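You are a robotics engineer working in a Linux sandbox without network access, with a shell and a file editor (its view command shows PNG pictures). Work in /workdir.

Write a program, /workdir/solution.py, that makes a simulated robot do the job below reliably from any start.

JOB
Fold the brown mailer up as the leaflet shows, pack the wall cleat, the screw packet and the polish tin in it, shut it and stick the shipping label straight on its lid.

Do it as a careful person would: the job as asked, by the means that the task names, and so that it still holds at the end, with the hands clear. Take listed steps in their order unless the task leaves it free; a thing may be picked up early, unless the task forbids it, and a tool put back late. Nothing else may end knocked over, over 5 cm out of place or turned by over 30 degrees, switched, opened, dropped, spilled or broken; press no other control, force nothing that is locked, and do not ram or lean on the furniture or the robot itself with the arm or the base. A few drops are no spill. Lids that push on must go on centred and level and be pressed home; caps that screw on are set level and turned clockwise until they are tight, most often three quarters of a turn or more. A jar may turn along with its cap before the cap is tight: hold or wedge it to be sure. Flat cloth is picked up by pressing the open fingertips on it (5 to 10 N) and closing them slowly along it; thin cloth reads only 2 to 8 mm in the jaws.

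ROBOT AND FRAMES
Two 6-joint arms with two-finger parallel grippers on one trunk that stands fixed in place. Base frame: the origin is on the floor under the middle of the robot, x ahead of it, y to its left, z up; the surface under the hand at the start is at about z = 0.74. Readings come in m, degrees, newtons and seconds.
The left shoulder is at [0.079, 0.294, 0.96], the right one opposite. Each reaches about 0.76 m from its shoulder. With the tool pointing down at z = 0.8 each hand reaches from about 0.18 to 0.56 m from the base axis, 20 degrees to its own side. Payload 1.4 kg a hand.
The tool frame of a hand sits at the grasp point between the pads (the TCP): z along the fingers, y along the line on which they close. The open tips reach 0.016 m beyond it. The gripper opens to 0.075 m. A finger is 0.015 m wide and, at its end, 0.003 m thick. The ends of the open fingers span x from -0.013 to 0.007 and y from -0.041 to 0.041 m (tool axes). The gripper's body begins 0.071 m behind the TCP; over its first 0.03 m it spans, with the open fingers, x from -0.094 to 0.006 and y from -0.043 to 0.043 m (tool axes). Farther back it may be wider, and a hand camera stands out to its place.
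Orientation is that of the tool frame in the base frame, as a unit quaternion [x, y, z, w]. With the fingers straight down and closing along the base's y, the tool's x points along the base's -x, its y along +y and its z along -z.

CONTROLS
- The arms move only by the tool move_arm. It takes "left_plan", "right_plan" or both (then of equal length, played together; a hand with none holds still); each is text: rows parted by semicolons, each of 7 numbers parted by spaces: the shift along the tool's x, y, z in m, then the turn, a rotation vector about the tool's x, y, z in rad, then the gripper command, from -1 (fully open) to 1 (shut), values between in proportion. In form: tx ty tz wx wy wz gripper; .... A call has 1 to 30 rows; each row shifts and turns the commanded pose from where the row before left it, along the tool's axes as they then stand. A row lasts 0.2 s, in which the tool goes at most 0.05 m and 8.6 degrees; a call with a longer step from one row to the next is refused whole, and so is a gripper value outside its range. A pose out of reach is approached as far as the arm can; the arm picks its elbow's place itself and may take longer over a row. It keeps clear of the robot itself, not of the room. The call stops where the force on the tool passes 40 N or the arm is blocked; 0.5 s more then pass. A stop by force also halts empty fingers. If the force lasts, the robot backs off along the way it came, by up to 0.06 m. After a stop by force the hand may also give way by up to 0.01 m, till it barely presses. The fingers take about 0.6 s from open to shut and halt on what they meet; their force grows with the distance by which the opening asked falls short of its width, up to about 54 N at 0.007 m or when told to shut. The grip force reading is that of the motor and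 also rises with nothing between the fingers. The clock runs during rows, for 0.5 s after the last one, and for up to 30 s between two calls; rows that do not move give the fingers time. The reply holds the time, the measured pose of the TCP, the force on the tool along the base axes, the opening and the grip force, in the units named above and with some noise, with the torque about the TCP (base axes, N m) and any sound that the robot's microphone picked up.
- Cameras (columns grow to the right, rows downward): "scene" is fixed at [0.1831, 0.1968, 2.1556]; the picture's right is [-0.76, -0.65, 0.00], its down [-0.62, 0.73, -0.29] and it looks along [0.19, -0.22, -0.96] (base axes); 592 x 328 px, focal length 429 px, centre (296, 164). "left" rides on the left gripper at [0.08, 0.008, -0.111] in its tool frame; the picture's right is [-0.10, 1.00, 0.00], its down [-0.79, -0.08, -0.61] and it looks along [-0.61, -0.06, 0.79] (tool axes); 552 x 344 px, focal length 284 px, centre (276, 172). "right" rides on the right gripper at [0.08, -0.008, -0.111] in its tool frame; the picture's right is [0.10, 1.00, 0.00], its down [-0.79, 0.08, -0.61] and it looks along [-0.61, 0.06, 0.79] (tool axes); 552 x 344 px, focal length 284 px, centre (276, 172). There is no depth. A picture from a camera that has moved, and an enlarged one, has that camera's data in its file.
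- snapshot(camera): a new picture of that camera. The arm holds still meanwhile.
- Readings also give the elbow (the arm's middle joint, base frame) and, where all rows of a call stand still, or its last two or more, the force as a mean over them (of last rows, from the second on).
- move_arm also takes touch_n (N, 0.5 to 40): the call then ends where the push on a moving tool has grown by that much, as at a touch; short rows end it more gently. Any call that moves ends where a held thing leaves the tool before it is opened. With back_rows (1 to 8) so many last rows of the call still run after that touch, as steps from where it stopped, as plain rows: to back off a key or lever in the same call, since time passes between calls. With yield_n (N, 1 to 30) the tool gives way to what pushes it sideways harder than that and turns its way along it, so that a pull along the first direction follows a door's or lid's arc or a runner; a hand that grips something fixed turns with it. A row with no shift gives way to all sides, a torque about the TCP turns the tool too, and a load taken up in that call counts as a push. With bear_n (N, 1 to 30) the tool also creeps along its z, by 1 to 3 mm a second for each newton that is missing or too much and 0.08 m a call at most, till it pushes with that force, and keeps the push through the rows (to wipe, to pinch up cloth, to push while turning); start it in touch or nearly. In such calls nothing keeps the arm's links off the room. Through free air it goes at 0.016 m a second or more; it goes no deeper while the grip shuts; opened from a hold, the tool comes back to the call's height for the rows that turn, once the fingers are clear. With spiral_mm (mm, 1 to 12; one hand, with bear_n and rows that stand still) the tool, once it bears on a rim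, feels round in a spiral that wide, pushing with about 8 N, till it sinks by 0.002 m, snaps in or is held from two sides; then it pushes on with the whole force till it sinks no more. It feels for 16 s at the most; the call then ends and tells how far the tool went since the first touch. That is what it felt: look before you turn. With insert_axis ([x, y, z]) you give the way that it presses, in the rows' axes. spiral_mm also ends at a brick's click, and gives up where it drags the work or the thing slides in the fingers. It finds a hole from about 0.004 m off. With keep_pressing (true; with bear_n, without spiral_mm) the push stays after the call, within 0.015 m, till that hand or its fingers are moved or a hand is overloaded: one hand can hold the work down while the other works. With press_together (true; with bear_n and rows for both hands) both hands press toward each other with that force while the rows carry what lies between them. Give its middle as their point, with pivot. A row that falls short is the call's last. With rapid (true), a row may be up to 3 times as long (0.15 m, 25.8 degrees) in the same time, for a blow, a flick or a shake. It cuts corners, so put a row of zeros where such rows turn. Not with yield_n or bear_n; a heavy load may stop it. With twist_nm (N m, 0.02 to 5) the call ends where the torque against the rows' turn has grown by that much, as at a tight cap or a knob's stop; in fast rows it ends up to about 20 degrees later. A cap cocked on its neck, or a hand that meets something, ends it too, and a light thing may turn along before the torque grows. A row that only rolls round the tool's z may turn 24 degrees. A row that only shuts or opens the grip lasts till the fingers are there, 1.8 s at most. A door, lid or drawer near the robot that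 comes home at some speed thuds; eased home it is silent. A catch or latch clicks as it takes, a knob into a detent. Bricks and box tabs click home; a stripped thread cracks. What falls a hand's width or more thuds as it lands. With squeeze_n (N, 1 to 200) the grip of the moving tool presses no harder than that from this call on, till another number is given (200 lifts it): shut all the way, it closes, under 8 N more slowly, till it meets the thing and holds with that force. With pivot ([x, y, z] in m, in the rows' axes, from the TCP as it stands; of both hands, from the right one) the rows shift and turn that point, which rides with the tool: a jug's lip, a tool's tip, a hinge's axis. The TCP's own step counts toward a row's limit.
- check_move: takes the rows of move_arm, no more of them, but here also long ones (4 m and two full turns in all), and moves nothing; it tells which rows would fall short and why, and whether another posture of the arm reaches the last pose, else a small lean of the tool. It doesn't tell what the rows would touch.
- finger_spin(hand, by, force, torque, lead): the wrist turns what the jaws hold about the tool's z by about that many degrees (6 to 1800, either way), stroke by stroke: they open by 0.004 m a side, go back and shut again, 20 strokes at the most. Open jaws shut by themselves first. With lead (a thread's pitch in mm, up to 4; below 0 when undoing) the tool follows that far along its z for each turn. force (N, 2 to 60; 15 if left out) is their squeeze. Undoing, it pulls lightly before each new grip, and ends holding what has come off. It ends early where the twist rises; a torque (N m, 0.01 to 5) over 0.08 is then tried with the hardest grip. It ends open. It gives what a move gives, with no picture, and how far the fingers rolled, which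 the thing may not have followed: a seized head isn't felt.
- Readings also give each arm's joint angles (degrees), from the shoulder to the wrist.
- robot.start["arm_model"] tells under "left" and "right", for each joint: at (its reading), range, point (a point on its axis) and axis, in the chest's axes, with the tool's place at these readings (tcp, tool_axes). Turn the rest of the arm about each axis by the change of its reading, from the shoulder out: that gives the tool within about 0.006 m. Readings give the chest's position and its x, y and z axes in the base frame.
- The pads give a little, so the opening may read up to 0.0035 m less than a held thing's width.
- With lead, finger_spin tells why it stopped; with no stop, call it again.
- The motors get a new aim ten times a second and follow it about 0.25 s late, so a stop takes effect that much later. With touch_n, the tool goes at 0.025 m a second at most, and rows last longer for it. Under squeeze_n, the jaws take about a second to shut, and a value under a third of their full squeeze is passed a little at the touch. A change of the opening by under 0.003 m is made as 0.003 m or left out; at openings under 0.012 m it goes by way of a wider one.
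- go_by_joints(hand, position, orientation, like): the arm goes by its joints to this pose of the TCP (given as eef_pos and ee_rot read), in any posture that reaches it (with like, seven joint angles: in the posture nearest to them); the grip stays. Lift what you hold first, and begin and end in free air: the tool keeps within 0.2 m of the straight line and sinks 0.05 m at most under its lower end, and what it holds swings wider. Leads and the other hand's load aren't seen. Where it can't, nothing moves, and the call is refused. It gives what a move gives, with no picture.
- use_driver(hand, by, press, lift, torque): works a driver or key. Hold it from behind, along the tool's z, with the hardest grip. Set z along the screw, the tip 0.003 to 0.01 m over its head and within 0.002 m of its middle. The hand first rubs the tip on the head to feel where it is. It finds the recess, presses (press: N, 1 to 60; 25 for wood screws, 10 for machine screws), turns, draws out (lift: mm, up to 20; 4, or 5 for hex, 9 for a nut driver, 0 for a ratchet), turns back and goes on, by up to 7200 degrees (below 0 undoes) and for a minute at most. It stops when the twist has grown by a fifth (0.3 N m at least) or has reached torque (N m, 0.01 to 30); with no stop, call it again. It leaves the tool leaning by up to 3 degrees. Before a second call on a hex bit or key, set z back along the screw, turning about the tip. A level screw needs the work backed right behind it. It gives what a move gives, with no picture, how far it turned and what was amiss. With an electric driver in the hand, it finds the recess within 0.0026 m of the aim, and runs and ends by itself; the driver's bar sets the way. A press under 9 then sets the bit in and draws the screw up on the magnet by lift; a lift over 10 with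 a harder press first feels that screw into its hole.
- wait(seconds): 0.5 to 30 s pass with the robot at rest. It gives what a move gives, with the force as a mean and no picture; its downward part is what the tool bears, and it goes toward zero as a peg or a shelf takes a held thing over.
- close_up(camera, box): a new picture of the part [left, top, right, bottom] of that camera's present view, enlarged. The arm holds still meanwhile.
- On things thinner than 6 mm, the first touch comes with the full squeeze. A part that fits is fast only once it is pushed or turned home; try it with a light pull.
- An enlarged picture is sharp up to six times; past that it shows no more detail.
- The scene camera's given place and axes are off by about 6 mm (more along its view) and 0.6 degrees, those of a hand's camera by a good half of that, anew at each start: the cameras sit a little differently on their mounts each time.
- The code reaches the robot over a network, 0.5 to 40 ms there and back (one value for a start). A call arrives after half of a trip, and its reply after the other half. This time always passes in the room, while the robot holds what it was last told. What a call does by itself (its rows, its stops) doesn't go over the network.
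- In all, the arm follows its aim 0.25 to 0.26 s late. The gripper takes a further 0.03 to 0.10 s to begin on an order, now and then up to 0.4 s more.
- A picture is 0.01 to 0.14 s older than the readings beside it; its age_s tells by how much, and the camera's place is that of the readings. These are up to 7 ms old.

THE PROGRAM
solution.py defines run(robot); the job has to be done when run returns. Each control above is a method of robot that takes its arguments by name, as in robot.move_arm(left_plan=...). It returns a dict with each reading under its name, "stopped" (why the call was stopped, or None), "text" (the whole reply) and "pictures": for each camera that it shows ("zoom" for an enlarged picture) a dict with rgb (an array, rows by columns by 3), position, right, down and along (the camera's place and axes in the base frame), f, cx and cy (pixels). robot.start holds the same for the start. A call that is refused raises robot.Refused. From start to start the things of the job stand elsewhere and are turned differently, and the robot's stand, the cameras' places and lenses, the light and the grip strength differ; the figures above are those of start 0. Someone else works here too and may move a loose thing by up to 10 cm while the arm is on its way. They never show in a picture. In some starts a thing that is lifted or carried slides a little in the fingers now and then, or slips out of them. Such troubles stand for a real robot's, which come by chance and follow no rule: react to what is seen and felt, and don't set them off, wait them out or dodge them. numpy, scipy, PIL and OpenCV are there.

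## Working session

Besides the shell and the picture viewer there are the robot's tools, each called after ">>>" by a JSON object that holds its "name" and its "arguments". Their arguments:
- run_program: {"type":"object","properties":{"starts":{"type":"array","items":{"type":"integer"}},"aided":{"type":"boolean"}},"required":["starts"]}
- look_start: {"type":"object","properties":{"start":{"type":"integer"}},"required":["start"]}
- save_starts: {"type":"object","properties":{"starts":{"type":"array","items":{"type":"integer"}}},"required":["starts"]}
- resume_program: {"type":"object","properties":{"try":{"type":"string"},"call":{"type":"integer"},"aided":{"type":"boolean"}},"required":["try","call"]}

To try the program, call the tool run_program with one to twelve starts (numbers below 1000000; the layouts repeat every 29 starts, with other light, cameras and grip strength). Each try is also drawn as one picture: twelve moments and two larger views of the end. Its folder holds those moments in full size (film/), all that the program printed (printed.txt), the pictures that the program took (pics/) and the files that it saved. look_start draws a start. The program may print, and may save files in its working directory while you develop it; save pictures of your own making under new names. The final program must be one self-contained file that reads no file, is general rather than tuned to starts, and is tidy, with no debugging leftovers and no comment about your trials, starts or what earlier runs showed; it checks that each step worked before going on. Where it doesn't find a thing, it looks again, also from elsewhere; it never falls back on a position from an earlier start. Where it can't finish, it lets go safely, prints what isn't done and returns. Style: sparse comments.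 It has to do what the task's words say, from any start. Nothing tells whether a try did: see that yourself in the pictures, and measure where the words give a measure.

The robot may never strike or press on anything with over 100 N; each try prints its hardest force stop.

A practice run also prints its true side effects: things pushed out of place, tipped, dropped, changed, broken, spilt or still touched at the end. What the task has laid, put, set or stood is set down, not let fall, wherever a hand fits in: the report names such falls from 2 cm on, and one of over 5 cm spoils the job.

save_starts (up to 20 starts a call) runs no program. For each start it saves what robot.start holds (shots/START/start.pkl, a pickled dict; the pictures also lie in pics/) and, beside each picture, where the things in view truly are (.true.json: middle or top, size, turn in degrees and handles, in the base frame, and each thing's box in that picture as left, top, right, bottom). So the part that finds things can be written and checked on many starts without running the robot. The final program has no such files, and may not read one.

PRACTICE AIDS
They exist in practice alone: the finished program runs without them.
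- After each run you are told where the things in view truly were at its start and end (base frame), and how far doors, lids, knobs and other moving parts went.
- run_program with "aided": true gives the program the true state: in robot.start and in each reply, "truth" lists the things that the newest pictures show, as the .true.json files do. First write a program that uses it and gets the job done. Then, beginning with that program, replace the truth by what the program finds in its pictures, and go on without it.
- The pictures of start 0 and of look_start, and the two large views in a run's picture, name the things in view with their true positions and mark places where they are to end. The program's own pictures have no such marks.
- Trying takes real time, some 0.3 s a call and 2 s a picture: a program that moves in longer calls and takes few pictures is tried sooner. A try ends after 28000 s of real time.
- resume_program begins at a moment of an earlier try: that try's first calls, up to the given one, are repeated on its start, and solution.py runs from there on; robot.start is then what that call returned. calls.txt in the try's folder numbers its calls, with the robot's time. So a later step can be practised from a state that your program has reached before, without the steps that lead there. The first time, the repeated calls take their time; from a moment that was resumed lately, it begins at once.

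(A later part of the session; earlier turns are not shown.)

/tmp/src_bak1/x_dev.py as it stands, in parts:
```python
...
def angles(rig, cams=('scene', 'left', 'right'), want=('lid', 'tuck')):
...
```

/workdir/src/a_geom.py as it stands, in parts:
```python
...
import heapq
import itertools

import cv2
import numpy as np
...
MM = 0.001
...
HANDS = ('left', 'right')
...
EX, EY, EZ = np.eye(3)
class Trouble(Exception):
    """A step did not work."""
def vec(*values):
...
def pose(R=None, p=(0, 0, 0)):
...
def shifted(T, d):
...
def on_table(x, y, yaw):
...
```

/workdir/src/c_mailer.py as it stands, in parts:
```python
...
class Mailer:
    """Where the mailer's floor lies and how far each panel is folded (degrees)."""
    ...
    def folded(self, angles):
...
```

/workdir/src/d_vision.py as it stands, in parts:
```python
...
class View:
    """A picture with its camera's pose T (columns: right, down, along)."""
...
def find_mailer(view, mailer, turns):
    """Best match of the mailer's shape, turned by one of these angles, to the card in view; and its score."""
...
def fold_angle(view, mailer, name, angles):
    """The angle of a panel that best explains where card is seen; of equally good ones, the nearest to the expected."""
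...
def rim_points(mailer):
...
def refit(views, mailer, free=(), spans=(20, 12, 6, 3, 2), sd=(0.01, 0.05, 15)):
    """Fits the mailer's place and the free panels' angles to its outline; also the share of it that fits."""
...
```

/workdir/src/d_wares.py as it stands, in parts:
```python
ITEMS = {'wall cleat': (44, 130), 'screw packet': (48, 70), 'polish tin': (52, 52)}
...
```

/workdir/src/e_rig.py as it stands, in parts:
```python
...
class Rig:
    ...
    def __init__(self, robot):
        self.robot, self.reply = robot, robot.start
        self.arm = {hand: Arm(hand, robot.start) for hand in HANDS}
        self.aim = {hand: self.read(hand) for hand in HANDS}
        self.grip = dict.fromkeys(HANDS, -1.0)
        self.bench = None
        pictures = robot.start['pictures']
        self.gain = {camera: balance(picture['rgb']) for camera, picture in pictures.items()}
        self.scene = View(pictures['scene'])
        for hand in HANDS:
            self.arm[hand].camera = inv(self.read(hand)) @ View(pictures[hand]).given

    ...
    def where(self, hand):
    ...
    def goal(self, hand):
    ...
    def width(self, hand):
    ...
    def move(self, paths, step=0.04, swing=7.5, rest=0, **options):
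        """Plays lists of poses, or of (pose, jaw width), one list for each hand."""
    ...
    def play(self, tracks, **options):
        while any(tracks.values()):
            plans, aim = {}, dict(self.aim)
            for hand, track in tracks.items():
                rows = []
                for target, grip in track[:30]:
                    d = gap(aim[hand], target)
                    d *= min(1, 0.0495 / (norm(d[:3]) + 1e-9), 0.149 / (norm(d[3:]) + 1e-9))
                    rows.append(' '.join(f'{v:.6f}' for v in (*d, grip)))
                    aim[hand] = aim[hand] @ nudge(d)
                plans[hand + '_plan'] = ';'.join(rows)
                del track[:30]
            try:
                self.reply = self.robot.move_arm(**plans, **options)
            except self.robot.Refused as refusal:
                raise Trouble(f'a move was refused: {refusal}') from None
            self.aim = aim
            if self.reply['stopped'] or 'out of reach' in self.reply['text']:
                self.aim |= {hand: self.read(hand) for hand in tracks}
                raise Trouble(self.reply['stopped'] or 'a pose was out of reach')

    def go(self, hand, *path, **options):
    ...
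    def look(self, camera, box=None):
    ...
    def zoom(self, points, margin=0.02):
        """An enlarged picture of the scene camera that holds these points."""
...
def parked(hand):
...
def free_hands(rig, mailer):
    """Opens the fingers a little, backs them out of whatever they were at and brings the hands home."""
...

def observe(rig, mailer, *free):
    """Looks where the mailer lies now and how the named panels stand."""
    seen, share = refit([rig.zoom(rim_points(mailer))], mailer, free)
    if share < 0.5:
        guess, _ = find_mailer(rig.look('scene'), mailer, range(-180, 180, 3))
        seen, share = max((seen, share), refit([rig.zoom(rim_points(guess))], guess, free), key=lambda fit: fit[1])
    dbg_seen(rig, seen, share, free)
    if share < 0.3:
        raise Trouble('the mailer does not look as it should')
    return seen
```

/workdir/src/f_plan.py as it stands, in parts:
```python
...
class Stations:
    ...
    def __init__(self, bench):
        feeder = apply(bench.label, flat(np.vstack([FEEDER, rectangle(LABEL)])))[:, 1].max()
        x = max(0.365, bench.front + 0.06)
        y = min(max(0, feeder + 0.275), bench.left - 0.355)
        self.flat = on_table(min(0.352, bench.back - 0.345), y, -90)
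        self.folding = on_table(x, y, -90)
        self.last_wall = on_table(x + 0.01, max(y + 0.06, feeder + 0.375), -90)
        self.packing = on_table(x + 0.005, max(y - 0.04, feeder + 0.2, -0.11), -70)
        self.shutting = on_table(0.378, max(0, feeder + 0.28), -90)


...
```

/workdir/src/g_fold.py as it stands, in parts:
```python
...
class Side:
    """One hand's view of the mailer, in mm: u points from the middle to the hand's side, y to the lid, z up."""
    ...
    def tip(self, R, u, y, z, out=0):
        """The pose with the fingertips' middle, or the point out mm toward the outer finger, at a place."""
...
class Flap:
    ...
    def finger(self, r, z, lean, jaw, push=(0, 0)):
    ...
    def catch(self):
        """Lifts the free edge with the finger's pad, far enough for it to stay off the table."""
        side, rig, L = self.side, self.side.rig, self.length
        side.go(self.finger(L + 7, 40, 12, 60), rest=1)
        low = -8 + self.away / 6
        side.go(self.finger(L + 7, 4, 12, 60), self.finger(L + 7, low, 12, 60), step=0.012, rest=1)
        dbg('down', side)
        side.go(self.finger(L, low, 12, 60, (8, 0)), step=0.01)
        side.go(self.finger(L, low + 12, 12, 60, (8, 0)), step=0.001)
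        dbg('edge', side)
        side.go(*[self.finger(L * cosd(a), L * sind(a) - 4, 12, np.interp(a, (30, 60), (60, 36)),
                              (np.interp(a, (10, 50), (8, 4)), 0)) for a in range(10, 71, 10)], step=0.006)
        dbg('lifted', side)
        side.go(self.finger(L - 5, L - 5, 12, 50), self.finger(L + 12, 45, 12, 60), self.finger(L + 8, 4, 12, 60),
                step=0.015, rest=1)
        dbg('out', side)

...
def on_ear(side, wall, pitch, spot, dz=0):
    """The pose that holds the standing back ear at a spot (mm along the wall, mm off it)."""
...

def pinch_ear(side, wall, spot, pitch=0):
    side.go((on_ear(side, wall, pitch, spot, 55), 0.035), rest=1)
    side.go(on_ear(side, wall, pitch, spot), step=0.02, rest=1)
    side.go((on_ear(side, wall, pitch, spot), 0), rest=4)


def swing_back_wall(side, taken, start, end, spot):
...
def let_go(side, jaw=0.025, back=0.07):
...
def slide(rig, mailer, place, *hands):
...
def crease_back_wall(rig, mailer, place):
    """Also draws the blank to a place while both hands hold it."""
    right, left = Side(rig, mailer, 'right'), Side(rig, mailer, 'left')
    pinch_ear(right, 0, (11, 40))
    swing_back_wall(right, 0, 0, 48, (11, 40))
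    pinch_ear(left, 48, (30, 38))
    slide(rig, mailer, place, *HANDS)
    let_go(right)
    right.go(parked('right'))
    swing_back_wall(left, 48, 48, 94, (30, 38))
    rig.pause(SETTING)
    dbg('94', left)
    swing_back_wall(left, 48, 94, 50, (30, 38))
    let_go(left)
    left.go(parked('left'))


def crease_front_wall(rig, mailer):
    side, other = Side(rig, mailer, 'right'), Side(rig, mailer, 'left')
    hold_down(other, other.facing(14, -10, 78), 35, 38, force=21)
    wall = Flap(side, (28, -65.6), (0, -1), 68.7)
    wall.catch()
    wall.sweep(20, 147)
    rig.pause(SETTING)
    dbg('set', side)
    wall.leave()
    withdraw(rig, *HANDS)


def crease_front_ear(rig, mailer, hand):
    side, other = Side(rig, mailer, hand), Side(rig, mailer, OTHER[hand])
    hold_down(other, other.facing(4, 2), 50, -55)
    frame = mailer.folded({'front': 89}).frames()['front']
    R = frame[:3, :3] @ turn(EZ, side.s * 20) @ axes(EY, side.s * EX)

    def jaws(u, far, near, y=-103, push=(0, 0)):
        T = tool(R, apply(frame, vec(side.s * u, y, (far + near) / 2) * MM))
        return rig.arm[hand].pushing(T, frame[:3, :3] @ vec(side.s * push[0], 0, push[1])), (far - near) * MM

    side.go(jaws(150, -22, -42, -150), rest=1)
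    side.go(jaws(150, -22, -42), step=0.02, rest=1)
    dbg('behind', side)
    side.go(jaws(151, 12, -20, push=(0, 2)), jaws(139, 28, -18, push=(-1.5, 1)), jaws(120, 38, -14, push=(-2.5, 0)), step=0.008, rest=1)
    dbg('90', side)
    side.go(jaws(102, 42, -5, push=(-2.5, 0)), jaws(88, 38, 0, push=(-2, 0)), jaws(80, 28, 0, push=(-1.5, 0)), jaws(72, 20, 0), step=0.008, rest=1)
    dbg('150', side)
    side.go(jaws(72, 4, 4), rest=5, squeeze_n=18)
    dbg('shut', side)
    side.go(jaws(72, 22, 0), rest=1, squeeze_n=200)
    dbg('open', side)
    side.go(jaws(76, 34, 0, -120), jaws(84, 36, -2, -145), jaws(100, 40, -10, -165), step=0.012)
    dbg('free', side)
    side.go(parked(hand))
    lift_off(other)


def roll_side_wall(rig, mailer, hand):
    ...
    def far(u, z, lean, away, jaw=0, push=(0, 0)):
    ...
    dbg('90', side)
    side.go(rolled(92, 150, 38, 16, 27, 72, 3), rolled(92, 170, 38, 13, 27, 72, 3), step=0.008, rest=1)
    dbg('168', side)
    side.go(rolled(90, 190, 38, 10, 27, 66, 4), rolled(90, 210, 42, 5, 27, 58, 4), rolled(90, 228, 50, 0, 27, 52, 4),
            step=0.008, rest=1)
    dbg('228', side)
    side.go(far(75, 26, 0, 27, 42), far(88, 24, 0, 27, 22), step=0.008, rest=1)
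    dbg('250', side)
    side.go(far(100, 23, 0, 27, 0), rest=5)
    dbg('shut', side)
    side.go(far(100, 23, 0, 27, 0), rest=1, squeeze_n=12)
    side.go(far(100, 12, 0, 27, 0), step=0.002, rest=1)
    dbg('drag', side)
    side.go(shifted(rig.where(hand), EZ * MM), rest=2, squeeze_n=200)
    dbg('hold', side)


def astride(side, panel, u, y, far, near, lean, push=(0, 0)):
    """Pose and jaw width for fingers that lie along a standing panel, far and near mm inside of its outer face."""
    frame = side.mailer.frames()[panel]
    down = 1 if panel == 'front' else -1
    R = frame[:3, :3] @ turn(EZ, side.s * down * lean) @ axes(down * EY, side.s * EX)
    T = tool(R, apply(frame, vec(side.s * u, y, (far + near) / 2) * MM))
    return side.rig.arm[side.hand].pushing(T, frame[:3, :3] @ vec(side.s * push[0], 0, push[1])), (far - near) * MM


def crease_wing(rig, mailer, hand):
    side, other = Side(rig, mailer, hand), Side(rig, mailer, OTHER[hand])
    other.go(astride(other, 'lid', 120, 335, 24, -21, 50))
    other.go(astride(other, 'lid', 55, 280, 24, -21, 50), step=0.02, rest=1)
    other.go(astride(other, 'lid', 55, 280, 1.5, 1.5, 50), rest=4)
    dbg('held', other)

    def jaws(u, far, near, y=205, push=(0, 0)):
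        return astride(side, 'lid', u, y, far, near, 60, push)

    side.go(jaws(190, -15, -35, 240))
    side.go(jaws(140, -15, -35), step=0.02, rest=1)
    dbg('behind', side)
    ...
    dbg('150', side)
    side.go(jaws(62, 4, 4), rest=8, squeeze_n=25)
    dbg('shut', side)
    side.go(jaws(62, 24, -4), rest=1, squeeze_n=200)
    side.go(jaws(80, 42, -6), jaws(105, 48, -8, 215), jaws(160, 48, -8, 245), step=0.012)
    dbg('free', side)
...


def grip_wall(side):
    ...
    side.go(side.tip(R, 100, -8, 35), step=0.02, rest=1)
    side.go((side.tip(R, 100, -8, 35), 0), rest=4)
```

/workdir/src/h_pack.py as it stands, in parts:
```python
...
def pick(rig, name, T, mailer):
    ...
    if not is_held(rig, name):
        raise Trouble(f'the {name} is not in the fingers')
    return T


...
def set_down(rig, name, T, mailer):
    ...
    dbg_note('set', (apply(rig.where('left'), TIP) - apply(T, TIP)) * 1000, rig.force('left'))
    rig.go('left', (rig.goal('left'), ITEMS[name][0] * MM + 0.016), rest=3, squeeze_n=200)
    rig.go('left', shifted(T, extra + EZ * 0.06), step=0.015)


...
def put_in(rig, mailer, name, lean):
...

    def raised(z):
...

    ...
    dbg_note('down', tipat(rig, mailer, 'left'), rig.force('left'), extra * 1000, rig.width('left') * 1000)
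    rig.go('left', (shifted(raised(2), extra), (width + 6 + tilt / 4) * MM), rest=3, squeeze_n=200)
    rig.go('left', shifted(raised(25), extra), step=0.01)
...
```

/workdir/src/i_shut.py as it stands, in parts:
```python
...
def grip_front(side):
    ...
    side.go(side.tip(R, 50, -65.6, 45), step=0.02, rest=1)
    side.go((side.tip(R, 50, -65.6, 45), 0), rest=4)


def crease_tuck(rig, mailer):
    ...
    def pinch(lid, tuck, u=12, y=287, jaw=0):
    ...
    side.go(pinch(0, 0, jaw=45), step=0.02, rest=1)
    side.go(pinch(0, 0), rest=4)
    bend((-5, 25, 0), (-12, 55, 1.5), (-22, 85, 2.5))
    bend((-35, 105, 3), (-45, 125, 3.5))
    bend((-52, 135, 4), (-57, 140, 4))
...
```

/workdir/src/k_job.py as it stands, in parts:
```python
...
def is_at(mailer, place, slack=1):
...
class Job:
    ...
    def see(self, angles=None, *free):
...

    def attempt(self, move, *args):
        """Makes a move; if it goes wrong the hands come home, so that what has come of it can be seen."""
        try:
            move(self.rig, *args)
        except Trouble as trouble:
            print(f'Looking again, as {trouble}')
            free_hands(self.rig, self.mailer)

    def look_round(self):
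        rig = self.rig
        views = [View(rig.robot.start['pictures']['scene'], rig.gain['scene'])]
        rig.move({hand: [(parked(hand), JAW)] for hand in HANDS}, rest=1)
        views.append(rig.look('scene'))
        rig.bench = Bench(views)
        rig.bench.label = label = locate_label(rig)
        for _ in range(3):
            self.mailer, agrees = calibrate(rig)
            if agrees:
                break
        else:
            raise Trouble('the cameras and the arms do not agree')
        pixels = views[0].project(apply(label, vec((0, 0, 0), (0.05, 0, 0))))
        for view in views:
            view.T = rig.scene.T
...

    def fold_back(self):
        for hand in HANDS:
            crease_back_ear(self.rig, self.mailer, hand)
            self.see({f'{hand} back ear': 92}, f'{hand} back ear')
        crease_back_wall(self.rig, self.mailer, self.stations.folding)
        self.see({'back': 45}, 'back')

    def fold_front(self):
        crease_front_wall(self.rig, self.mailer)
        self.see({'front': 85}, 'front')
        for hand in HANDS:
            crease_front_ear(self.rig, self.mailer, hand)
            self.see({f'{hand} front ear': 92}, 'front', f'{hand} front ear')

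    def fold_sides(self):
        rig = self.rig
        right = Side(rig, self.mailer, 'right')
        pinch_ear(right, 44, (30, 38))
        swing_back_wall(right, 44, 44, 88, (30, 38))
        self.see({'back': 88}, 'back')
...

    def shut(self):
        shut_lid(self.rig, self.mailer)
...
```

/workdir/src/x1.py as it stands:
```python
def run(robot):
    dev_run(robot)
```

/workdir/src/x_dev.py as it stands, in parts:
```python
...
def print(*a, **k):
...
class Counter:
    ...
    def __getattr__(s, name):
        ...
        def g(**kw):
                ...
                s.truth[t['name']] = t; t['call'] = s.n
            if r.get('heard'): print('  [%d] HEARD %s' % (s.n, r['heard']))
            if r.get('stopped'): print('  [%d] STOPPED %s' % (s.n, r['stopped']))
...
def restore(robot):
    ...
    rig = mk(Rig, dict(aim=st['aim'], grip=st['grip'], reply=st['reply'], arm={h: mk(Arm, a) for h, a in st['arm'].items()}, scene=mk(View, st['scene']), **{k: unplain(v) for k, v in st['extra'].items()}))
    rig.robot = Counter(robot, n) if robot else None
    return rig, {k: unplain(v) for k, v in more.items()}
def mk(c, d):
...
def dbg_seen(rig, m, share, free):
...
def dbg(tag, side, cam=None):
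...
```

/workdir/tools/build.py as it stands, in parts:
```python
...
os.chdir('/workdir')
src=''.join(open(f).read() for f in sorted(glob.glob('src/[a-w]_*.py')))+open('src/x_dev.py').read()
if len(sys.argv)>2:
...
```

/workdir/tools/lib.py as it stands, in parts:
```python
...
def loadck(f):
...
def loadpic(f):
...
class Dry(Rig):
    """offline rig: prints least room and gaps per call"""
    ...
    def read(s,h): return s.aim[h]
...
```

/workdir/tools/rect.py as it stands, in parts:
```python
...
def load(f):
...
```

View /workdir/v/a.png

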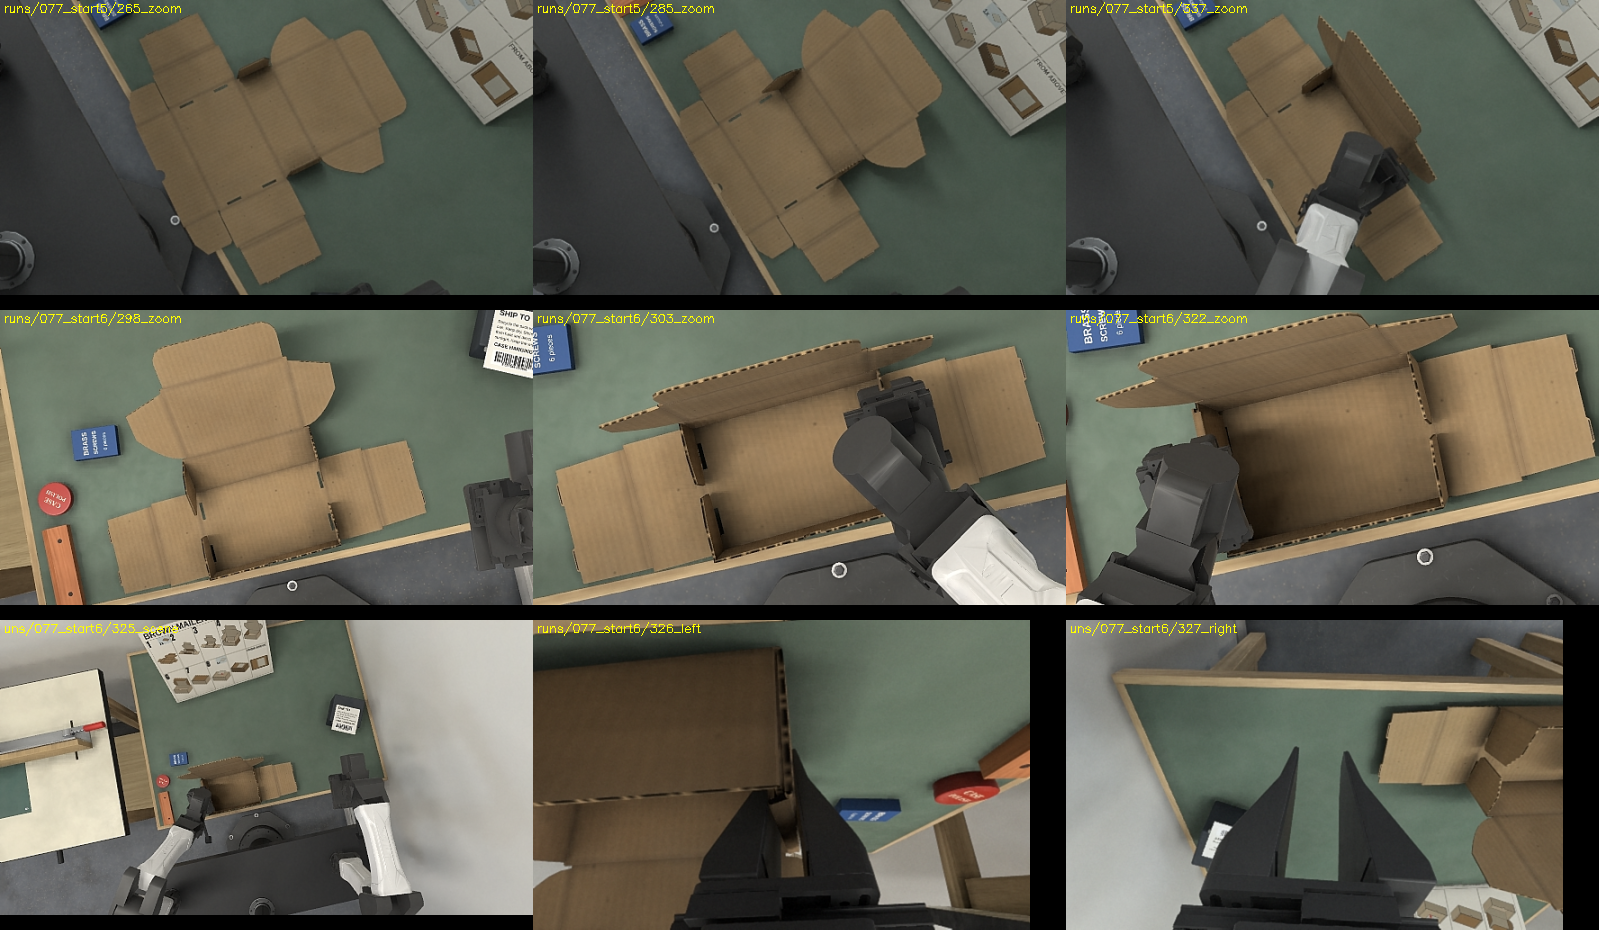

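```bash
cd /workdir && cat > /tmp/a.py <<'E'
import pickle
L=pickle.load(open('/workdir/runs/077_start6/log.pkl','rb'))
for n,aim,r,o in L:
    if 274<=n<=283: print(n,{k:v for k,v in r.items() if k in('heard','sound','left_grip_width','left_finger_force','left_mean force','right_mean force','right_grip_width')}, r['text'][:0])
print(L[-1][2].keys()); print([r['text'] for n,a,r,o in L if n==279][0])
E
python3 /tmp/a.py; grep -l HEARD runs/*/log.txt runs/*/printed.txt 2>/dev/null | tail; grep -h -B6 -A3 HEARD $(grep -l HEARD runs/*/log.txt runs/*/printed.txt | tail -1) | cut -c1-220 | head -40
```

```text
274 {'left_grip_width': 0.0521, 'left_finger_force': 0.1, 'right_grip_width': 0.0021} 
275 {'left_grip_width': 0.0234, 'left_finger_force': 6.8, 'right_grip_width': 0.0021} 
276 {'left_mean force': [-5.01, 3.2, 15.27], 'left_grip_width': 0.0199, 'left_finger_force': 50.9, 'right_mean force': [-0.19, -1.43, 0.25], 'right_grip_width': 0.0021} 
277 {'left_mean force': [-2.37, 0.92, 15.03], 'left_grip_width': 0.0203, 'left_finger_force': 14.1, 'right_mean force': [-1.34, -1.28, 1.56], 'right_grip_width': 0.0021} 
278 {'left_grip_width': 0.0207, 'left_finger_force': 15.5, 'right_grip_width': 0.0021} 
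279 {'left_mean force': [-1.63, 1.18, 9.76], 'left_grip_width': 0.0086, 'left_finger_force': 56.0, 'right_mean force': [0.04, -2.03, 1.31], 'right_grip_width': 0.0021} 
280 {'left_mean force': [0.83, -1.29, 9.37], 'left_grip_width': 0.0086, 'left_finger_force': 55.8, 'right_mean force': [0.28, -0.22, 1.68], 'right_grip_width': 0.0251} 
281 {'left_grip_width': 0.0086, 'left_finger_force': 56.1, 'right_grip_width': 0.0251} 
282 {'left_grip_width': 0.0086, 'left_finger_force': 56.2, 'right_grip_width': 0.0251} 
283 {'left_grip_width': 0.0086, 'left_finger_force': 55.6, 'right_grip_width': 0.0251} 
dict_keys(['stopped', 'text', 'time_s', 'left_eef_pos', 'left_ee_rot', 'left_contact_force', 'left_ft_torque', 'left_grip_width', 'left_finger_force', 'left_joint angles', 'left_elbow', 'right_eef_pos', 'right_ee_rot', 'right_contact_force', 'right_ft_torque', 'right_grip_width', 'right_finger_force', 'right_joint angles', 'right_elbow', "left joints allow a turn about the tool's z of", 'chest position', 'chest axes'])
time_s: 524.4
left_eef_pos: [0.3698, 0.0764, 0.7792]
left_ee_rot: [-0.008, 0.973, 0.028, 0.229]
left_contact_force: [0.6, -1.6, 10.5]
left_mean force: [-1.63, 1.18, 9.76]
left_ft_torque: [0.1, 0.38, -0.03]
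left_grip_width: 0.0086
left_finger_force: 56.0
left_joint angles: [40.3, 29.9, 0.0, 116.6, 14.8, 109.4, 38.1]
left_elbow: [0.1761, 0.202, 1.1891]
right_eef_pos: [0.4096, -0.1274, 0.7822]
right_ee_rot: [-0.028, 0.925, -0.018, 0.38]
right_contact_force: [1.0, -2.2, 1.1]
right_mean force: [0.04, -2.03, 1.31]
right_ft_torque: [0.06, 0.16, -0.03]
right_grip_width: 0.0021
right_finger_force: 55.9
right_joint angles: [33.9, 25.1, 0.0, 135.1, -19.2, 113.7, 21.9]
right_elbow: [0.1699, -0.226, 1.199]
left joints allow a turn about the tool's z of: [160.0, -80.0]
chest position: [-0.0002, -0.0002, 0.96]
chest axes: [[1.0, 0.0, 0.0001], [0.0, 1.0, 0.0], [-0.0001, 0.0, 1.0]]
```

```bash
cd /workdir && grep -il 'click' runs/*/log.txt runs/*/printed.txt runs/*/calls.txt 2>/dev/null | tail -8; f=$(grep -il 'click' runs/*/log.txt runs/*/printed.txt | tail -1); grep -i -B8 -A4 click $f | cut -c1-230 | head -50
```

```text
runs/044_start16/printed.txt
runs/045_start16/printed.txt
runs/047_start16/printed.txt
  refit [382.8 109.5] -88.7 337 {'back': 87, 'front': 87} ([0.386, 0.102, 0.743], -90.0)
tilted r [264.6  -6.   10.1] [-1.   0.2  2.3] w0.0 [171]  ([0.387, 0.104, 0.755], -91.0, 7) back=87 front=87 Lback ear=90 Lfront ear=90 Linner=100 Louter=90 Ltop=80
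under r [231.8  -9.   11.5] [-2.1 -0.7  2.2] w0.0 [173]  ([0.387, 0.104, 0.755], -91.0, 7) back=87 front=87 Lback ear=90 Lfront ear=90 Linner=100 Louter=90 Ltop=80
90 r [110.4  -8.7  99.5] [-3.8 -4.5  1.4] w71.6 [176]  ([0.386, 0.108, 0.742], -91.0, 0) Lback ear=90 Lfront ear=90 Linner=100 Louter=90 Ltop=80 Rfront ear=90 Rinner=13 Router=90 Rtop=18
168 r [90.  -8.7 79.6] [-3.3 -2.7  2.5] w71.8 [178]  ([0.386, 0.108, 0.742], -91.0, 0) Lback ear=90 Lfront ear=90 Linner=100 Louter=90 Ltop=80 Rback ear=90 Rfront ear=90 Rinner=14 Router=90 Rtop=59
228 r [90.3 -7.8 37. ] [-1.5 -1.7  3. ] w52.0 [180]  ([0.386, 0.108, 0.741], -91.0, 0) Lback ear=90 Lfront ear=90 Linner=100 Louter=90 Ltop=80 Rback ear=90 Rfront ear=90 Rinner=47 Router=89 Rtop=98
250 r [92.4 -7.4 29. ] [-2.   3.3 10.2] w23.4 [182]  ([0.385, 0.105, 0.741], -91.0, 0) Lback ear=90 Lfront ear=90 Linner=101 Louter=90 Ltop=80 Rback ear=90 Rfront ear=90 Rinner=65 Router=89 Rtop=97
shut r [96.7 -6.3 28.2] [-1.8 -0.5 11.1] w8.5 [184]  ([0.386, 0.106, 0.741], -91.0, 0) Lback ear=90 Lfront ear=90 Linner=101 Louter=90 Ltop=80 Rback ear=90 Rfront ear=90 Rinner=108 Router=90 Rtop=72
  [186] heard: click, click
drag r [97.2 -3.8 20. ] [-2.9 -0.7 14.5] w9.4 [187]  ([0.387, 0.106, 0.741], -91.0, 0) Lback ear=90 Lfront ear=90 Linner=101 Louter=90 Ltop=80 Rback ear=90 Rfront ear=90 Rinner=99 Router=90 Rtop=82
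hold r [96.2 -2.9 21.5] [-1.2  0.7  2.2] w8.5 [189]  ([0.387, 0.106, 0.741], -91.0, 0) Lback ear=90 Lfront ear=90 Linner=101 Louter=90 Ltop=80 Rback ear=90 Rfront ear=90 Rinner=99 Router=90 Rtop=82
  refit [383.5 113.3] -89.5 380 {'back': 89, 'front': 88, 'lid': 0} ([0.387, 0.106, 0.741], -91.0)
CK H 195 t 319.8
```

```bash
cd /workdir && grep -n -i 'heard' runs/047_start16/solution.py | cut -c1-220; grep -i -B12 -A3 click runs/04[45]_start16/printed.txt | cut -c1-250 | grep -v '^--' | sed 's/runs.04._start16.printed.txt.//' | grep -E '^(228|250|shut|drag|hold|  \[)' 
```

```text
929:                if any(w in l for w in ('sound', 'click', 'thud', 'heard', 'crack')): print('  [%d] %s' % (s.n, l))
228 l [ 90.5 -10.4  36.3] [ 0.1 -1.8  2.1] w56.0 [157]  ([0.385, -0.017, 0.741], -87.0, 0) Lback ear=89 Lfront ear=89 Linner=77 Louter=87 Ltop=66 Rback ear=92 Rfront ear=90
250 l [95.7 -7.  25.3] [ 0.8 -2.   2.7] w22.1 [159]  ([0.388, -0.012, 0.741], -89.0, 0) front=88 Lback ear=90 Lfront ear=90 Linner=80 Louter=89 Ltop=87 Rback ear=90 Rfront ear=90
shut l [98.8 -7.  24.2] [-1.5 -1.4  7.8] w8.5 [161]  ([0.389, -0.014, 0.742], -89.0, 0) Lback ear=90 Lfront ear=90 Linner=112 Louter=90 Ltop=68 Rback ear=90 Rfront ear=90
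drag l [98.7 -6.9 22.3] [-7.7  3.6 17.5] w9.2 [165]  ([0.389, -0.014, 0.742], -89.0, 0) Lback ear=90 Lfront ear=90 Linner=105 Louter=90 Ltop=75 Rback ear=90 Rfront ear=90
  [166] heard: click, click
drag l [98.7 -5.4 16.8] [-3.1  1.8 13.5] w9.4 [167]  ([0.389, -0.014, 0.741], -89.0, 0) Lback ear=90 Lfront ear=90 Linner=100 Louter=90 Ltop=80 Rback ear=90 Rfront ear=90
drag l [98.6 -4.6 12.8] [-3.8  1.2 14. ] w9.4 [169]  ([0.389, -0.014, 0.741], -89.0, 0) Lback ear=90 Lfront ear=90 Linner=100 Louter=90 Ltop=80 Rback ear=90 Rfront ear=90
shut l [99.4 -7.5 24.8] [-4.9  1.6  8.1] w8.5 [157]  ([0.389, -0.014, 0.742], -89.0, 0) Lback ear=90 Lfront ear=90 Linner=112 Louter=90 Ltop=68 Rback ear=90 Rfront ear=90
  [160] heard: click, click
hold l [99.1 -5.4 18.5] [-0.8 -1.7  5.8] w8.5 [161]  ([0.389, -0.014, 0.741], -89.0, 0) Lback ear=90 Lfront ear=90 Linner=100 Louter=90 Ltop=80 Rback ear=90 Rfront ear=90
```

```bash
cd /workdir && cat > /tmp/a.py <<'E'
import pickle
for s in (5,6):
  L=pickle.load(open('/workdir/runs/077_start%d/log.pkl'%s,'rb'))
  ks=set()
  for n,aim,r,o in L:
    ks|=set(r)
    for l in r['text'].split('\n'):
        if any(w in l for w in ('sound','click','thud','heard')): print(s,n,l)
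  print(ks)
E
python3 /tmp/a.py; python3 tools/log.py runs/077_start6 left 272 281 runs/077_start6/ck_4.pkl; cat tools/log.py; python3 tools/log.py runs/077_start5 right 254 259 runs/077_start5/ck_3.pkl;  python3 tools/log.py runs/077_start6 right 223 228 runs/077_start6/ck_3.pkl
```

```text
{'right_finger_force', "left joints allow a turn about the tool's z of", 'left_contact_force', 'left_finger_force', 'text', 'left_eef_pos', 'right_mean force', 'time_s', 'right_eef_pos', 'chest position', 'left_ee_rot', 'stopped in row 4 (left hand)', 'right_grip_width', 'right_ft_torque', "right joints allow a turn about the tool's z of", 'left_grip_width', 'left_elbow', 'right_joint angles', 'right_elbow', 'left_joint angles', 'right_contact_force', 'stopped', 'left_mean force', 'right_ee_rot', 'left_ft_torque', 'chest axes'}
{'right_finger_force', "left joints allow a turn about the tool's z of", 'left_contact_force', 'left_finger_force', 'text', 'left_eef_pos', 'right_mean force', 'time_s', 'right_eef_pos', 'chest position', 'left_ee_rot', 'right_grip_width', 'right_ft_torque', "right joints allow a turn about the tool's z of", 'left_grip_width', 'left_elbow', 'right_joint angles', 'right_elbow', 'left_joint angles', 'right_contact_force', 'stopped', 'left_mean force', 'right_ee_rot', 'left_ft_torque', 'chest axes'}
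272 513.3 aim [377.5  80.4 837.3] is [375.5  80.7 837.9] rot [0.5 0.5 0.7] z [ 45.5 -33.6 -82.4] F [-4.7  4.1  1.3] w71.6 
273 514.9 aim [374.7  67.2 814.2] is [376.9  61.6 818.9] rot [ 2.  -0.4  0.3] z [ 45.3 -20.7 -86.7] F [-3.   2.8  2.2] w71.8 
274 516.8 aim [372.2  71.6 773.2] is [377.5  61.7 776.9] rot [ 2.5 -1.1 -0.8] z [ 44.7   2.7 -89.4] F [-3.2  2.   3.8] w52.1 
275 518.1 aim [379.4  69.1 764. ] is [380.1  65.8 769. ] rot [ 0.4 -0.3  0. ] z [ 45.8   1.2 -88.9] F [-3.6 -1.3 13.2] w23.4 
276 519.9 aim [379.3  70.1 763. ] is [380.5  66.3 769. ] rot [ 0.7 -0.  -0.2] z [ 45.5   0.7 -89.1] F [-5.   3.2 15.3] w19.9 
277 520.8 aim [379.3  70.1 763. ] is [380.3  66.2 769.2] rot [ 0.9 -0.3 -0.3] z [ 45.9   0.3 -88.9] F [-2.4  0.9 15. ] w20.3 {'squeeze_n': 12}
278 522.8 aim [379.3  70.1 752. ] is [379.5  67.7 762.3] rot [ 0.4 -0.1  0.2] z [ 45.5   1.1 -89. ] F [-7.6  2.4 29.4] w20.7 
279 524.4 aim [379.5  67.7 763.3] is [381.7  67.9 767.3] rot [ 0.  -0.5  0.6] z [ 46.3   1.1 -88.7] F [-1.6  1.2  9.8] w8.6 {'squeeze_n': 200}
280 525.7 aim [379.5  67.7 763.3] is [381.7  67.9 767.3] rot [ 0.  -0.5  0.6] z [ 46.3   1.1 -88.7] F [ 0.8 -1.3  9.4] w8.6 
281 526.9 aim [379.5  67.7 763.3] is [381.7  67.9 767.3] rot [ 0.  -0.5  0.6] z [ 46.3   1.1 -88.7] F [ 0.6 -1.   9.5] w8.6 
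exec(open('/workdir/tools/lib.py').read())
L=pickle.load(open(sys.argv[1]+'/log.pkl','rb')); h=sys.argv[2]; a,b=int(sys.argv[3]),int(sys.argv[4])
rig,st=loadck(sorted(glob.glob(sys.argv[1]+'/ck_*.pkl')+sys.argv[5:])[0])
for n,aim,r,o in L:
    if a<=n<=b:
        rig.reply=r; W=rig.where(h); G=rig.arm[h].to_true(aim[h])
        print(n,r['time_s'],'aim',apply(G,TIP)*1000,'is',apply(W,TIP)*1000,'rot',np.degrees(gap(G,W)[3:]),'z',W[:3,2]*100,'F',rig.force(h),'w%.1f'%(rig.width(h)*1000),o or '')
254 459.9 aim [271.7 -39.3 786. ] is [270.8 -39.7 787.5] rot [-0.5  0.   0.5] z [ 19.7  17.4 -96.5] F [0.6 0.9 1. ] w60.1 
255 461.4 aim [271.7 -39.3 738. ] is [270.3 -39.5 741.1] rot [-0.3 -0.   0.2] z [ 19.9  17.4 -96.4] F [-0.2  0.7  2.1] w60.1 
256 462.7 aim [306.4 -29.9 747.7] is [274.9 -40.5 740.8] rot [-7.4  2.   1.8] z [ 18.5  17.1 -96.8] F [-12.3  -4.3   2.5] w61.1 
257 465.6 aim [306.2 -30.1 759.7] is [275.1 -40.2 747.6] rot [-7.5  1.9  1.3] z [ 18.3  17.1 -96.8] F [-8.1  0.2 -9.6] w61.1 
258 468.9 aim [326.5 -33.5 808.9] is [328.3 -32.5 811.6] rot [ 0.9 -0.2  0.4] z [ 27.5  18.9 -94.3] F [-2.5 -2.6  0.5] w36.3 
259 471.5 aim [270.7 -39.3 750. ] is [270.9 -40.6 752.8] rot [ 0.1  0.4 -0.4] z [ 20.7  16.6 -96.4] F [-0.5 -1.2  2.1] w60.1 
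223 401.7 aim [274.2 -57.7 786. ] is [269.8 -60.2 786.9] rot [-0.5  0.   0.2] z [ 19.6  17.3 -96.5] F [-1.4 -1.1  2.7] w60.0 
224 403.2 aim [274.2 -57.7 738. ] is [268.8 -63.2 739.4] rot [-0.9  0.8  0.1] z [ 18.9  16.1 -96.9] F [-3.8 -2.   9.5] w59.9 
225 404.6 aim [309.5 -47.7 748.1] is [285.4 -57.5 741.5] rot [-5.2  1.5  1.2] z [ 22.5  17.9 -95.8] F [-10.1  -3.2   3.7] w60.6 
226 407.5 aim [309.3 -47.9 760. ] is [286.4 -57.5 749.6] rot [-5.1  1.2  1. ] z [ 22.6  18.3 -95.7] F [-6.4  0.7 -5.1] w60.6 
227 410.8 aim [329.3 -51.6 809.1] is [314.4 -61.1 803.3] rot [-3.   1.5  0.7] z [ 21.   16.3 -96.4] F [-4.3 -3.1 -2.5] w35.7 
228 413.4 aim [273.2 -57.7 750. ] is [269.4 -61.8 750.4] rot [-0.4  0.6  0. ] z [ 19.7  16.4 -96.7] F [-1.4 -0.3  2.2] w59.9 
```

```bash
cd /workdir && cat > /tmp/a.py <<'E'
exec(open('/workdir/tools/lib.py').read())
import time
def test(run,ck,pic,angles,name):
    rig,st=loadck(f'runs/{run}/ck_{ck}.pkl'); v=View(loadpic(f'runs/{run}/pics/{pic}_zoom.png'),rig.gain['scene']); v.T=rig.scene.T
    m=st['mailer'].folded(angles); m,share=refit([v],m,())
    t=time.time(); a=fold_angle(v,m,name,range(0,141,5))
    print(run,pic,name,m.angles[name],'->',a,'%.2f %.1fs'%(share,time.time()-t))
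import os
for r in ('077_start5','077_start6'): print([f[:3] for f in sorted(os.listdir(f'runs/{r}/pics')) if f.endswith('zoom.png')])
B={'left back ear':92,'right back ear':92}
test('077_start5',2,248,{'left back ear':92},'left back ear')
test('077_start5',2,248,B,'right back ear')
test('077_start5',2,265,B,'right back ear')
test('077_start5',3,285,{},'back')
test('077_start5',3,300,{'front':85},'front')
test('077_start5',3,285,{'front':85},'front')
test('077_start6',4,298,{},'front')
test('077_start6',4,298,{},'back')
test('077_start6',4,298,{},'left front ear')
test('077_start6',4,298,{},'right front ear')
test('077_start6',4,282,{},'right front ear')
test('077_start6',4,298,{},'right back ear')
test('077_start6',4,303,{'back':88},'back')
E
python3 /tmp/a.py
cat > /tmp/b.py <<'E'
exec(open('/workdir/tools/lib.py').read())
for x in (0.345,0.36,0.375,0.39,0.405,0.42):
  for y in (0,-0.03):
    m=Mailer(on_table(x,y,-90),{'back':45,'left back ear':92,'right back ear':92}); rig=Dry(quiet=True); out=[]
    def rep(): 
        w=rig.worst; rig.worst={}; out.append('room %.0f body %.0f arms %.0f'%(min(v for k,v in w.items() if 'room' in k),min(v for k,v in w.items() if 'body' in k),w['arms']))
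    crease_front_wall(rig,m); rep(); m=m.folded({'front':85})
    for h in HANDS: crease_front_ear(rig,m,h)
    rep(); right=Side(rig,m,'right'); pinch_ear(right,44,(30,38)); swing_back_wall(right,44,44,88,(30,38)); m=m.folded({'back':88}); rep()
    roll_side_wall(rig,m,'left'); rep()
    print(x,y,' | '.join(out))
E
python3 /tmp/b.py
```

```text
['005', '008', '012', '054', '058', '077', '096', '117', '119', '140', '142', '159', '161', '179', '181', '197', '199', '215', '231', '248', '265', '285', '300', '316', '331', '337']
['005', '009', '051', '055', '074', '085', '103', '116', '134', '136', '153', '165', '182', '198', '215', '231', '251', '267', '282', '298', '303', '322', '324']
077_start5 248 left back ear 92 -> 90 0.85 0.1s
077_start5 248 right back ear 92 -> 10 0.76 0.0s
077_start5 265 right back ear 92 -> 95 0.80 0.1s
077_start5 285 back 46.27354203876117 -> 45 0.73 0.1s
077_start5 300 front 85 -> 5 0.56 0.1s
077_start5 285 front 85 -> 5 0.56 0.1s
077_start6 298 front 85.599941899984 -> 70 0.66 0.0s
077_start6 298 back 46.03403867110305 -> 45 0.66 0.1s
077_start6 298 left front ear 94.1432406828916 -> 95 0.66 0.1s
077_start6 298 right front ear 93.9046498003997 -> 95 0.66 0.1s
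077_start6 282 right front ear 93.9046498003997 -> 95 0.61 0.1s
077_start6 298 right back ear 99.62344313085636 -> 100 0.66 0.1s
077_start6 303 back 88 -> 90 0.65 0.1s
0.345 0 room 13 body 1 arms 18 | room 13 body 27 arms 24 | room 17 body 45 arms 310 | room 21 body 21 arms 38
0.345 -0.03 room 13 body 1 arms 19 | room 13 body 27 arms 19 | room 17 body 45 arms 344 | room 21 body 21 arms 38
0.36 0 room 13 body 15 arms 13 | room 13 body 42 arms 25 | room 17 body 60 arms 313 | room 21 body 36 arms 41
0.36 -0.03 room 13 body 15 arms 15 | room 13 body 42 arms 21 | room 17 body 60 arms 347 | room 21 body 36 arms 41
0.375 0 room 13 body 25 arms 8 | room 13 body 57 arms 27 | room 17 body 75 arms 316 | room 21 body 50 arms 45
0.375 -0.03 room 9 body 24 arms 12 | room 13 body 57 arms 23 | room 17 body 75 arms 350 | room 21 body 51 arms 45
0.39 0 room 9 body 38 arms 5 | room 13 body 72 arms 28 | room 17 body 90 arms 319 | room 21 body 65 arms 48
0.39 -0.03 room 0 body 37 arms 10 | room 13 body 71 arms 24 | room 17 body 89 arms 353 | room 21 body 66 arms 48
0.405 0 room 1 body 51 arms 2 | room 13 body 76 arms 28 | room 13 body 102 arms 322 | room 21 body 80 arms 51
0.405 -0.03 room -5 body 51 arms 9 | room 13 body 76 arms 26 | room 16 body 98 arms 355 | room 21 body 81 arms 51
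0.42 0 room -6 body 58 arms 1 | room 13 body 85 arms 29 | room 7 body 116 arms 324 | room 21 body 95 arms 54
0.42 -0.03 room -5 body 57 arms 12 | room 13 body 85 arms 27 | room 12 body 113 arms 358 | room 20 body 96 arms 54
```

```bash
cd /workdir && python3 - <<'E'
def sub(p,*pairs):
    s=open(p).read()
    for a,b in pairs:
        assert s.count(a)==1,(p,a,s.count(a)); s=s.replace(a,b)
    open(p,'w').write(s)
open('tools/sub.py','w').write('''def sub(p,*pairs):
    p='/workdir/src/'+p; s=open(p).read()
    for a,b in pairs:
        assert s.count(a)==1,(p,a,s.count(a)); s=s.replace(a,b)
    open(p,'w').write(s)
def between(p,a,b,new):
    p='/workdir/src/'+p; s=open(p).read(); i=s.index(a); j=s.index(b,i) if b else len(s)
    open(p,'w').write(s[:i]+new+s[j:])
''')
exec(open('tools/sub.py').read())
sub('a_geom.py',("import itertools\n","import itertools\nimport re\n"))
sub('e_rig.py',("        self.bench = None\n","        self.bench, self.laden, self.clicks, self.halted = None, False, 0, set()\n"),
("""                del track[:30]
""",""),
("""            self.aim = aim
            if self.reply['stopped'] or 'out of reach' in self.reply['text']:
                self.aim |= {hand: self.read(hand) for hand in tracks}
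                raise Trouble(self.reply['stopped'] or 'a pose was out of reach')
""","""            self.aim, done = aim, 30
            self.clicks += self.reply['text'].count('click')
            stopped = self.reply['stopped'] or 'out of reach' in self.reply['text'] and 'a pose was out of reach'
            if stopped:
                self.aim |= {hand: self.read(hand) for hand in tracks}
                self.halted |= set(tracks)
                slipped = re.search(r'row (\\d+).*left the tool', stopped)
                if self.laden or not slipped:
                    raise Trouble(stopped)
                done = int(slipped[1])
            for track in tracks.values():
                del track[:done]

    def anchor(self):
        \"\"\"After a stop the commanded pose is known only roughly; a move by the joints sets it anew.\"\"\"
        for hand in sorted(self.halted):
            T = self.aim[hand]
            try:
                self.reply = self.robot.go_by_joints(hand=hand, position=T[:3, 3].tolist(), like=list(self.reply[hand + '_joint angles']),
                                                     orientation=Rotation.from_matrix(T[:3, :3]).as_quat().tolist())
            except self.robot.Refused:
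                continue
            self.halted.remove(hand)
"""),
("""    for hand in HANDS:
        for way in (-rig""","""    rig.laden = False
    for hand in HANDS:
        for way in (-rig"""))
between('e_rig.py','def observe(',None,'''def observe(rig, mailer, *free):
    """Looks where the mailer lies now and how the named panels stand."""
    def fit(guess):
        view = rig.zoom(np.vstack([rim_points(guess), rim_points(guess.folded(dict.fromkeys(free[:1], 0)))]))
        seen, share = refit([view], guess, free)
        for name in free:
            angle = fold_angle(view, seen, name, seen.angles[name] + np.arange(-100, 41, 5))
            if abs(angle - seen.angles[name]) > 20:
                seen, share = max((seen, share), refit([view], seen.folded({name: angle}), free), key=lambda found: found[1])
        return seen, share

    seen, share = fit(mailer)
    if share < 0.45:
        guess, _ = find_mailer(rig.look('scene'), mailer, range(-180, 180, 3))
        seen, share = max((seen, share), fit(guess), key=lambda found: found[1])
    dbg_seen(rig, seen, share, free)
    if share < 0.25:
        raise Trouble('the mailer does not look as it should')
    return seen
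''')
sub('x_dev.py',("            if r.get('heard'): print('  [%d] HEARD %s' % (s.n, r['heard']))","            for l in r.get('text', '').split('\\n'):\n                if any(w in l for w in ('click', 'thud', 'heard', 'crack')): print('  [%d] HEARD %s' % (s.n, l))"),
("    rig.robot = Counter(robot, n) if robot else None","    rig.robot = Counter(robot, n) if robot else None\n    for k, v in dict(laden=False, clicks=0, halted=set()).items(): vars(rig).setdefault(k, v)"))
sub('g_fold.py',
("side.go(self.finger(L, low + 12, 12, 60, (8, 0)), step=0.001)","side.go(self.finger(L, low + 20, 12, 60, (8, 0)), step=0.001)"),
("for a in range(10, 71, 10)], step=0.006)","for a in range(20, 71, 10)], step=0.006)"),
("""def pinch_ear(side, wall, spot, pitch=0):
    side.go((on_ear(side, wall, pitch, spot, 55), 0.035), rest=1)
    side.go(on_ear(side, wall, pitch, spot), step=0.02, rest=1)
    side.go((on_ear(side, wall, pitch, spot), 0), rest=4)
""","""def expect_layers(side, layers, what):
    if not -2 < side.rig.width(side.hand) / MM - 3 * layers < 3:
        raise Trouble(f'the {side.hand} hand has not got {what}')


def pinch_ear(side, wall, spot, pitch=0):
    side.go((on_ear(side, wall, pitch, spot, 55), 0.035), rest=1)
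    side.go(on_ear(side, wall, pitch, spot), step=0.02, rest=1)
    side.go((on_ear(side, wall, pitch, spot), 0), rest=4)
    expect_layers(side, 1, 'the back ear')
"""),
("""    pinch_ear(right, 0, (11, 40))
    swing_back_wall(right, 0, 0, 48, (11, 40))
    pinch_ear(left, 48, (30, 38))
    slide(rig, mailer, place, *HANDS)
""","""    start = mailer.angles['back']
    pinch_ear(right, start, (11, 40))
    swing_back_wall(right, start, start, 48, (11, 40))
    pinch_ear(left, 48, (30, 38))
    slide(rig, mailer, place @ pose(None, vec(-6, -19, 0) * MM), *HANDS)  # the swings push the blank on by this much
"""),
("""def crease_front_wall(""","""def draw_blank(rig, mailer, place):
    side = Side(rig, mailer, 'right')
    pinch_ear(side, mailer.angles['back'], (30, 38))
    slide(rig, mailer, place, 'right')
    let_go(side)
    side.go(parked('right'))


def crease_front_wall("""),
("""    side.go(jaws(72, 4, 4), rest=5, squeeze_n=18)
    dbg('shut', side)
""","""    side.go(jaws(72, 4, 4), rest=5, squeeze_n=18)
    dbg('shut', side)
    expect_layers(side, 2.3, 'the front ear flat on its wall')
"""),
("""    side.go(jaws(62, 4, 4), rest=8, squeeze_n=25)
    dbg('shut', side)
""","""    side.go(jaws(62, 4, 4), rest=8, squeeze_n=25)
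    dbg('shut', side)
    expect_layers(side, 2, 'the wing flat on the lid')
"""),
("""    dbg('held', other)

    def jaws(u, far, near, y=205""","""    dbg('held', other)
    expect_layers(other, 1, 'the lid')

    def jaws(u, far, near, y=205"""),
("""    side.go((side.tip(R, 100, -8, 35), 0), rest=4)
""","""    side.go((side.tip(R, 100, -8, 35), 0), rest=4)
    expect_layers(side, 3, 'the side wall')
"""))
between('g_fold.py',"    side.go(far(100, 23, 0, 27, 0), rest=5)","\n\ndef astride",'''    clicks = rig.clicks
    for z in (27, 32, 36):
        side.go(far(94, z, 0, 27, 22), far(100, z, 0, 27, 0), rest=5, squeeze_n=200)
        dbg('shut', side)
        if rig.width(hand) < 0.012:
            side.go(far(100, z, 0, 27, 0), rest=1, squeeze_n=12)
            side.go(far(100, 12, 0, 27, 0), step=0.002, rest=1)  # the pads draw the tabs into their slots
            dbg('drag', side)
        if rig.clicks > clicks:
            break
        side.go((rig.goal(hand), 0.02), rest=2)
    else:
        raise Trouble(f'the tabs of the {hand} wall do not click home')
    side.go(shifted(rig.where(hand), EZ * MM), rest=2, squeeze_n=200)
    dbg('hold', side)
''')
sub('i_shut.py',("""    side.go((side.tip(R, 50, -65.6, 45), 0), rest=4)
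""","""    side.go((side.tip(R, 50, -65.6, 45), 0), rest=4)
    expect_layers(side, 1, 'the front wall')
"""),("""    side.go(pinch(0, 0), rest=4)
""","""    side.go(pinch(0, 0), rest=4)
    expect_layers(side, 1, 'the tuck')
"""))
sub('h_pack.py',("""        raise Trouble(f'the {name} is not in the fingers')
""","""        raise Trouble(f'the {name} is not in the fingers')
    rig.laden = True
"""),("""    rig.go('left', (rig.goal('left'), ITEMS[name][0] * MM + 0.016), rest=3, squeeze_n=200)
""","""    rig.laden = False
    rig.go('left', (rig.goal('left'), ITEMS[name][0] * MM + 0.016), rest=3, squeeze_n=200)
"""),("""    rig.go('left', (shifted(raised(2), extra), (width""","""    rig.laden = False
    rig.go('left', (shifted(raised(2), extra), (width"""))
sub('f_plan.py',("        x = max(0.365, bench.front + 0.06)\n","        x = max(0.378, bench.front + 0.05)\n"),
("on_table(x + 0.01, max(y + 0.06","on_table(x, max(y + 0.06"),("on_table(x + 0.005, max(y - 0.04","on_table(x - 0.005, max(y - 0.04"))
between('k_job.py','    def attempt(','    def look_round','''    def attempt(self, move, *args):
        """Makes a move; if it goes wrong the hands come home, so that what has come of it can be seen."""
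        try:
            move(self.rig, *args)
            return True
        except Trouble as trouble:
            print(f'Looking again, as {trouble}')
            free_hands(self.rig, self.mailer)
            return False
        finally:
            self.rig.anchor()

    def creased(self, name, angle, move, *args, free=()):
        """Folds a panel and looks whether it stays near an angle."""
        felt = self.attempt(move, self.mailer, *args)
        self.see({name: angle} if felt else {}, name, *free)
        return abs(self.mailer.angles[name] - angle) < 20

    def crease(self, name, *args, **free):
        if not any(self.creased(name, *args, **free) for _ in range(3)):
            raise Trouble(f'the {name} does not stay folded')

''')
between('k_job.py','    def fold_back(','    def fold_sides','''    def fold_back(self):
        for hand in HANDS:
            self.crease(f'{hand} back ear', 92, crease_back_ear, hand)
        self.crease('back', 45, crease_back_wall, self.stations.folding)

    def fold_front(self):
        for shift in (0, -0.014, 0.008):  # the table's edge may be in the finger's way
            place = shifted(self.stations.folding, EX * shift)
            if not is_at(self.mailer, place, 1.5 if shift == 0 else 0.3):
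                self.attempt(draw_blank, self.mailer, place)
                self.see({}, 'back')
            if self.creased('front', 85, crease_front_wall):
                break
        else:
            raise Trouble('the front wall does not stay folded')
        for hand in HANDS:
            self.crease(f'{hand} front ear', 92, crease_front_ear, hand, free=['front'])

''')
between('k_job.py','''        for hand in HANDS:
            crease_wing''','    def shut(','''        for hand in HANDS:
            self.crease(f'{hand} wing', 93, crease_wing, hand, free=['lid', 'tuck'])
        self.crease('tuck', 84, crease_tuck, free=['lid'])

''')
E
python3 tools/build.py src/x1.py runs/077_start5/ck_3.pkl
```

```text
resume call 250
```

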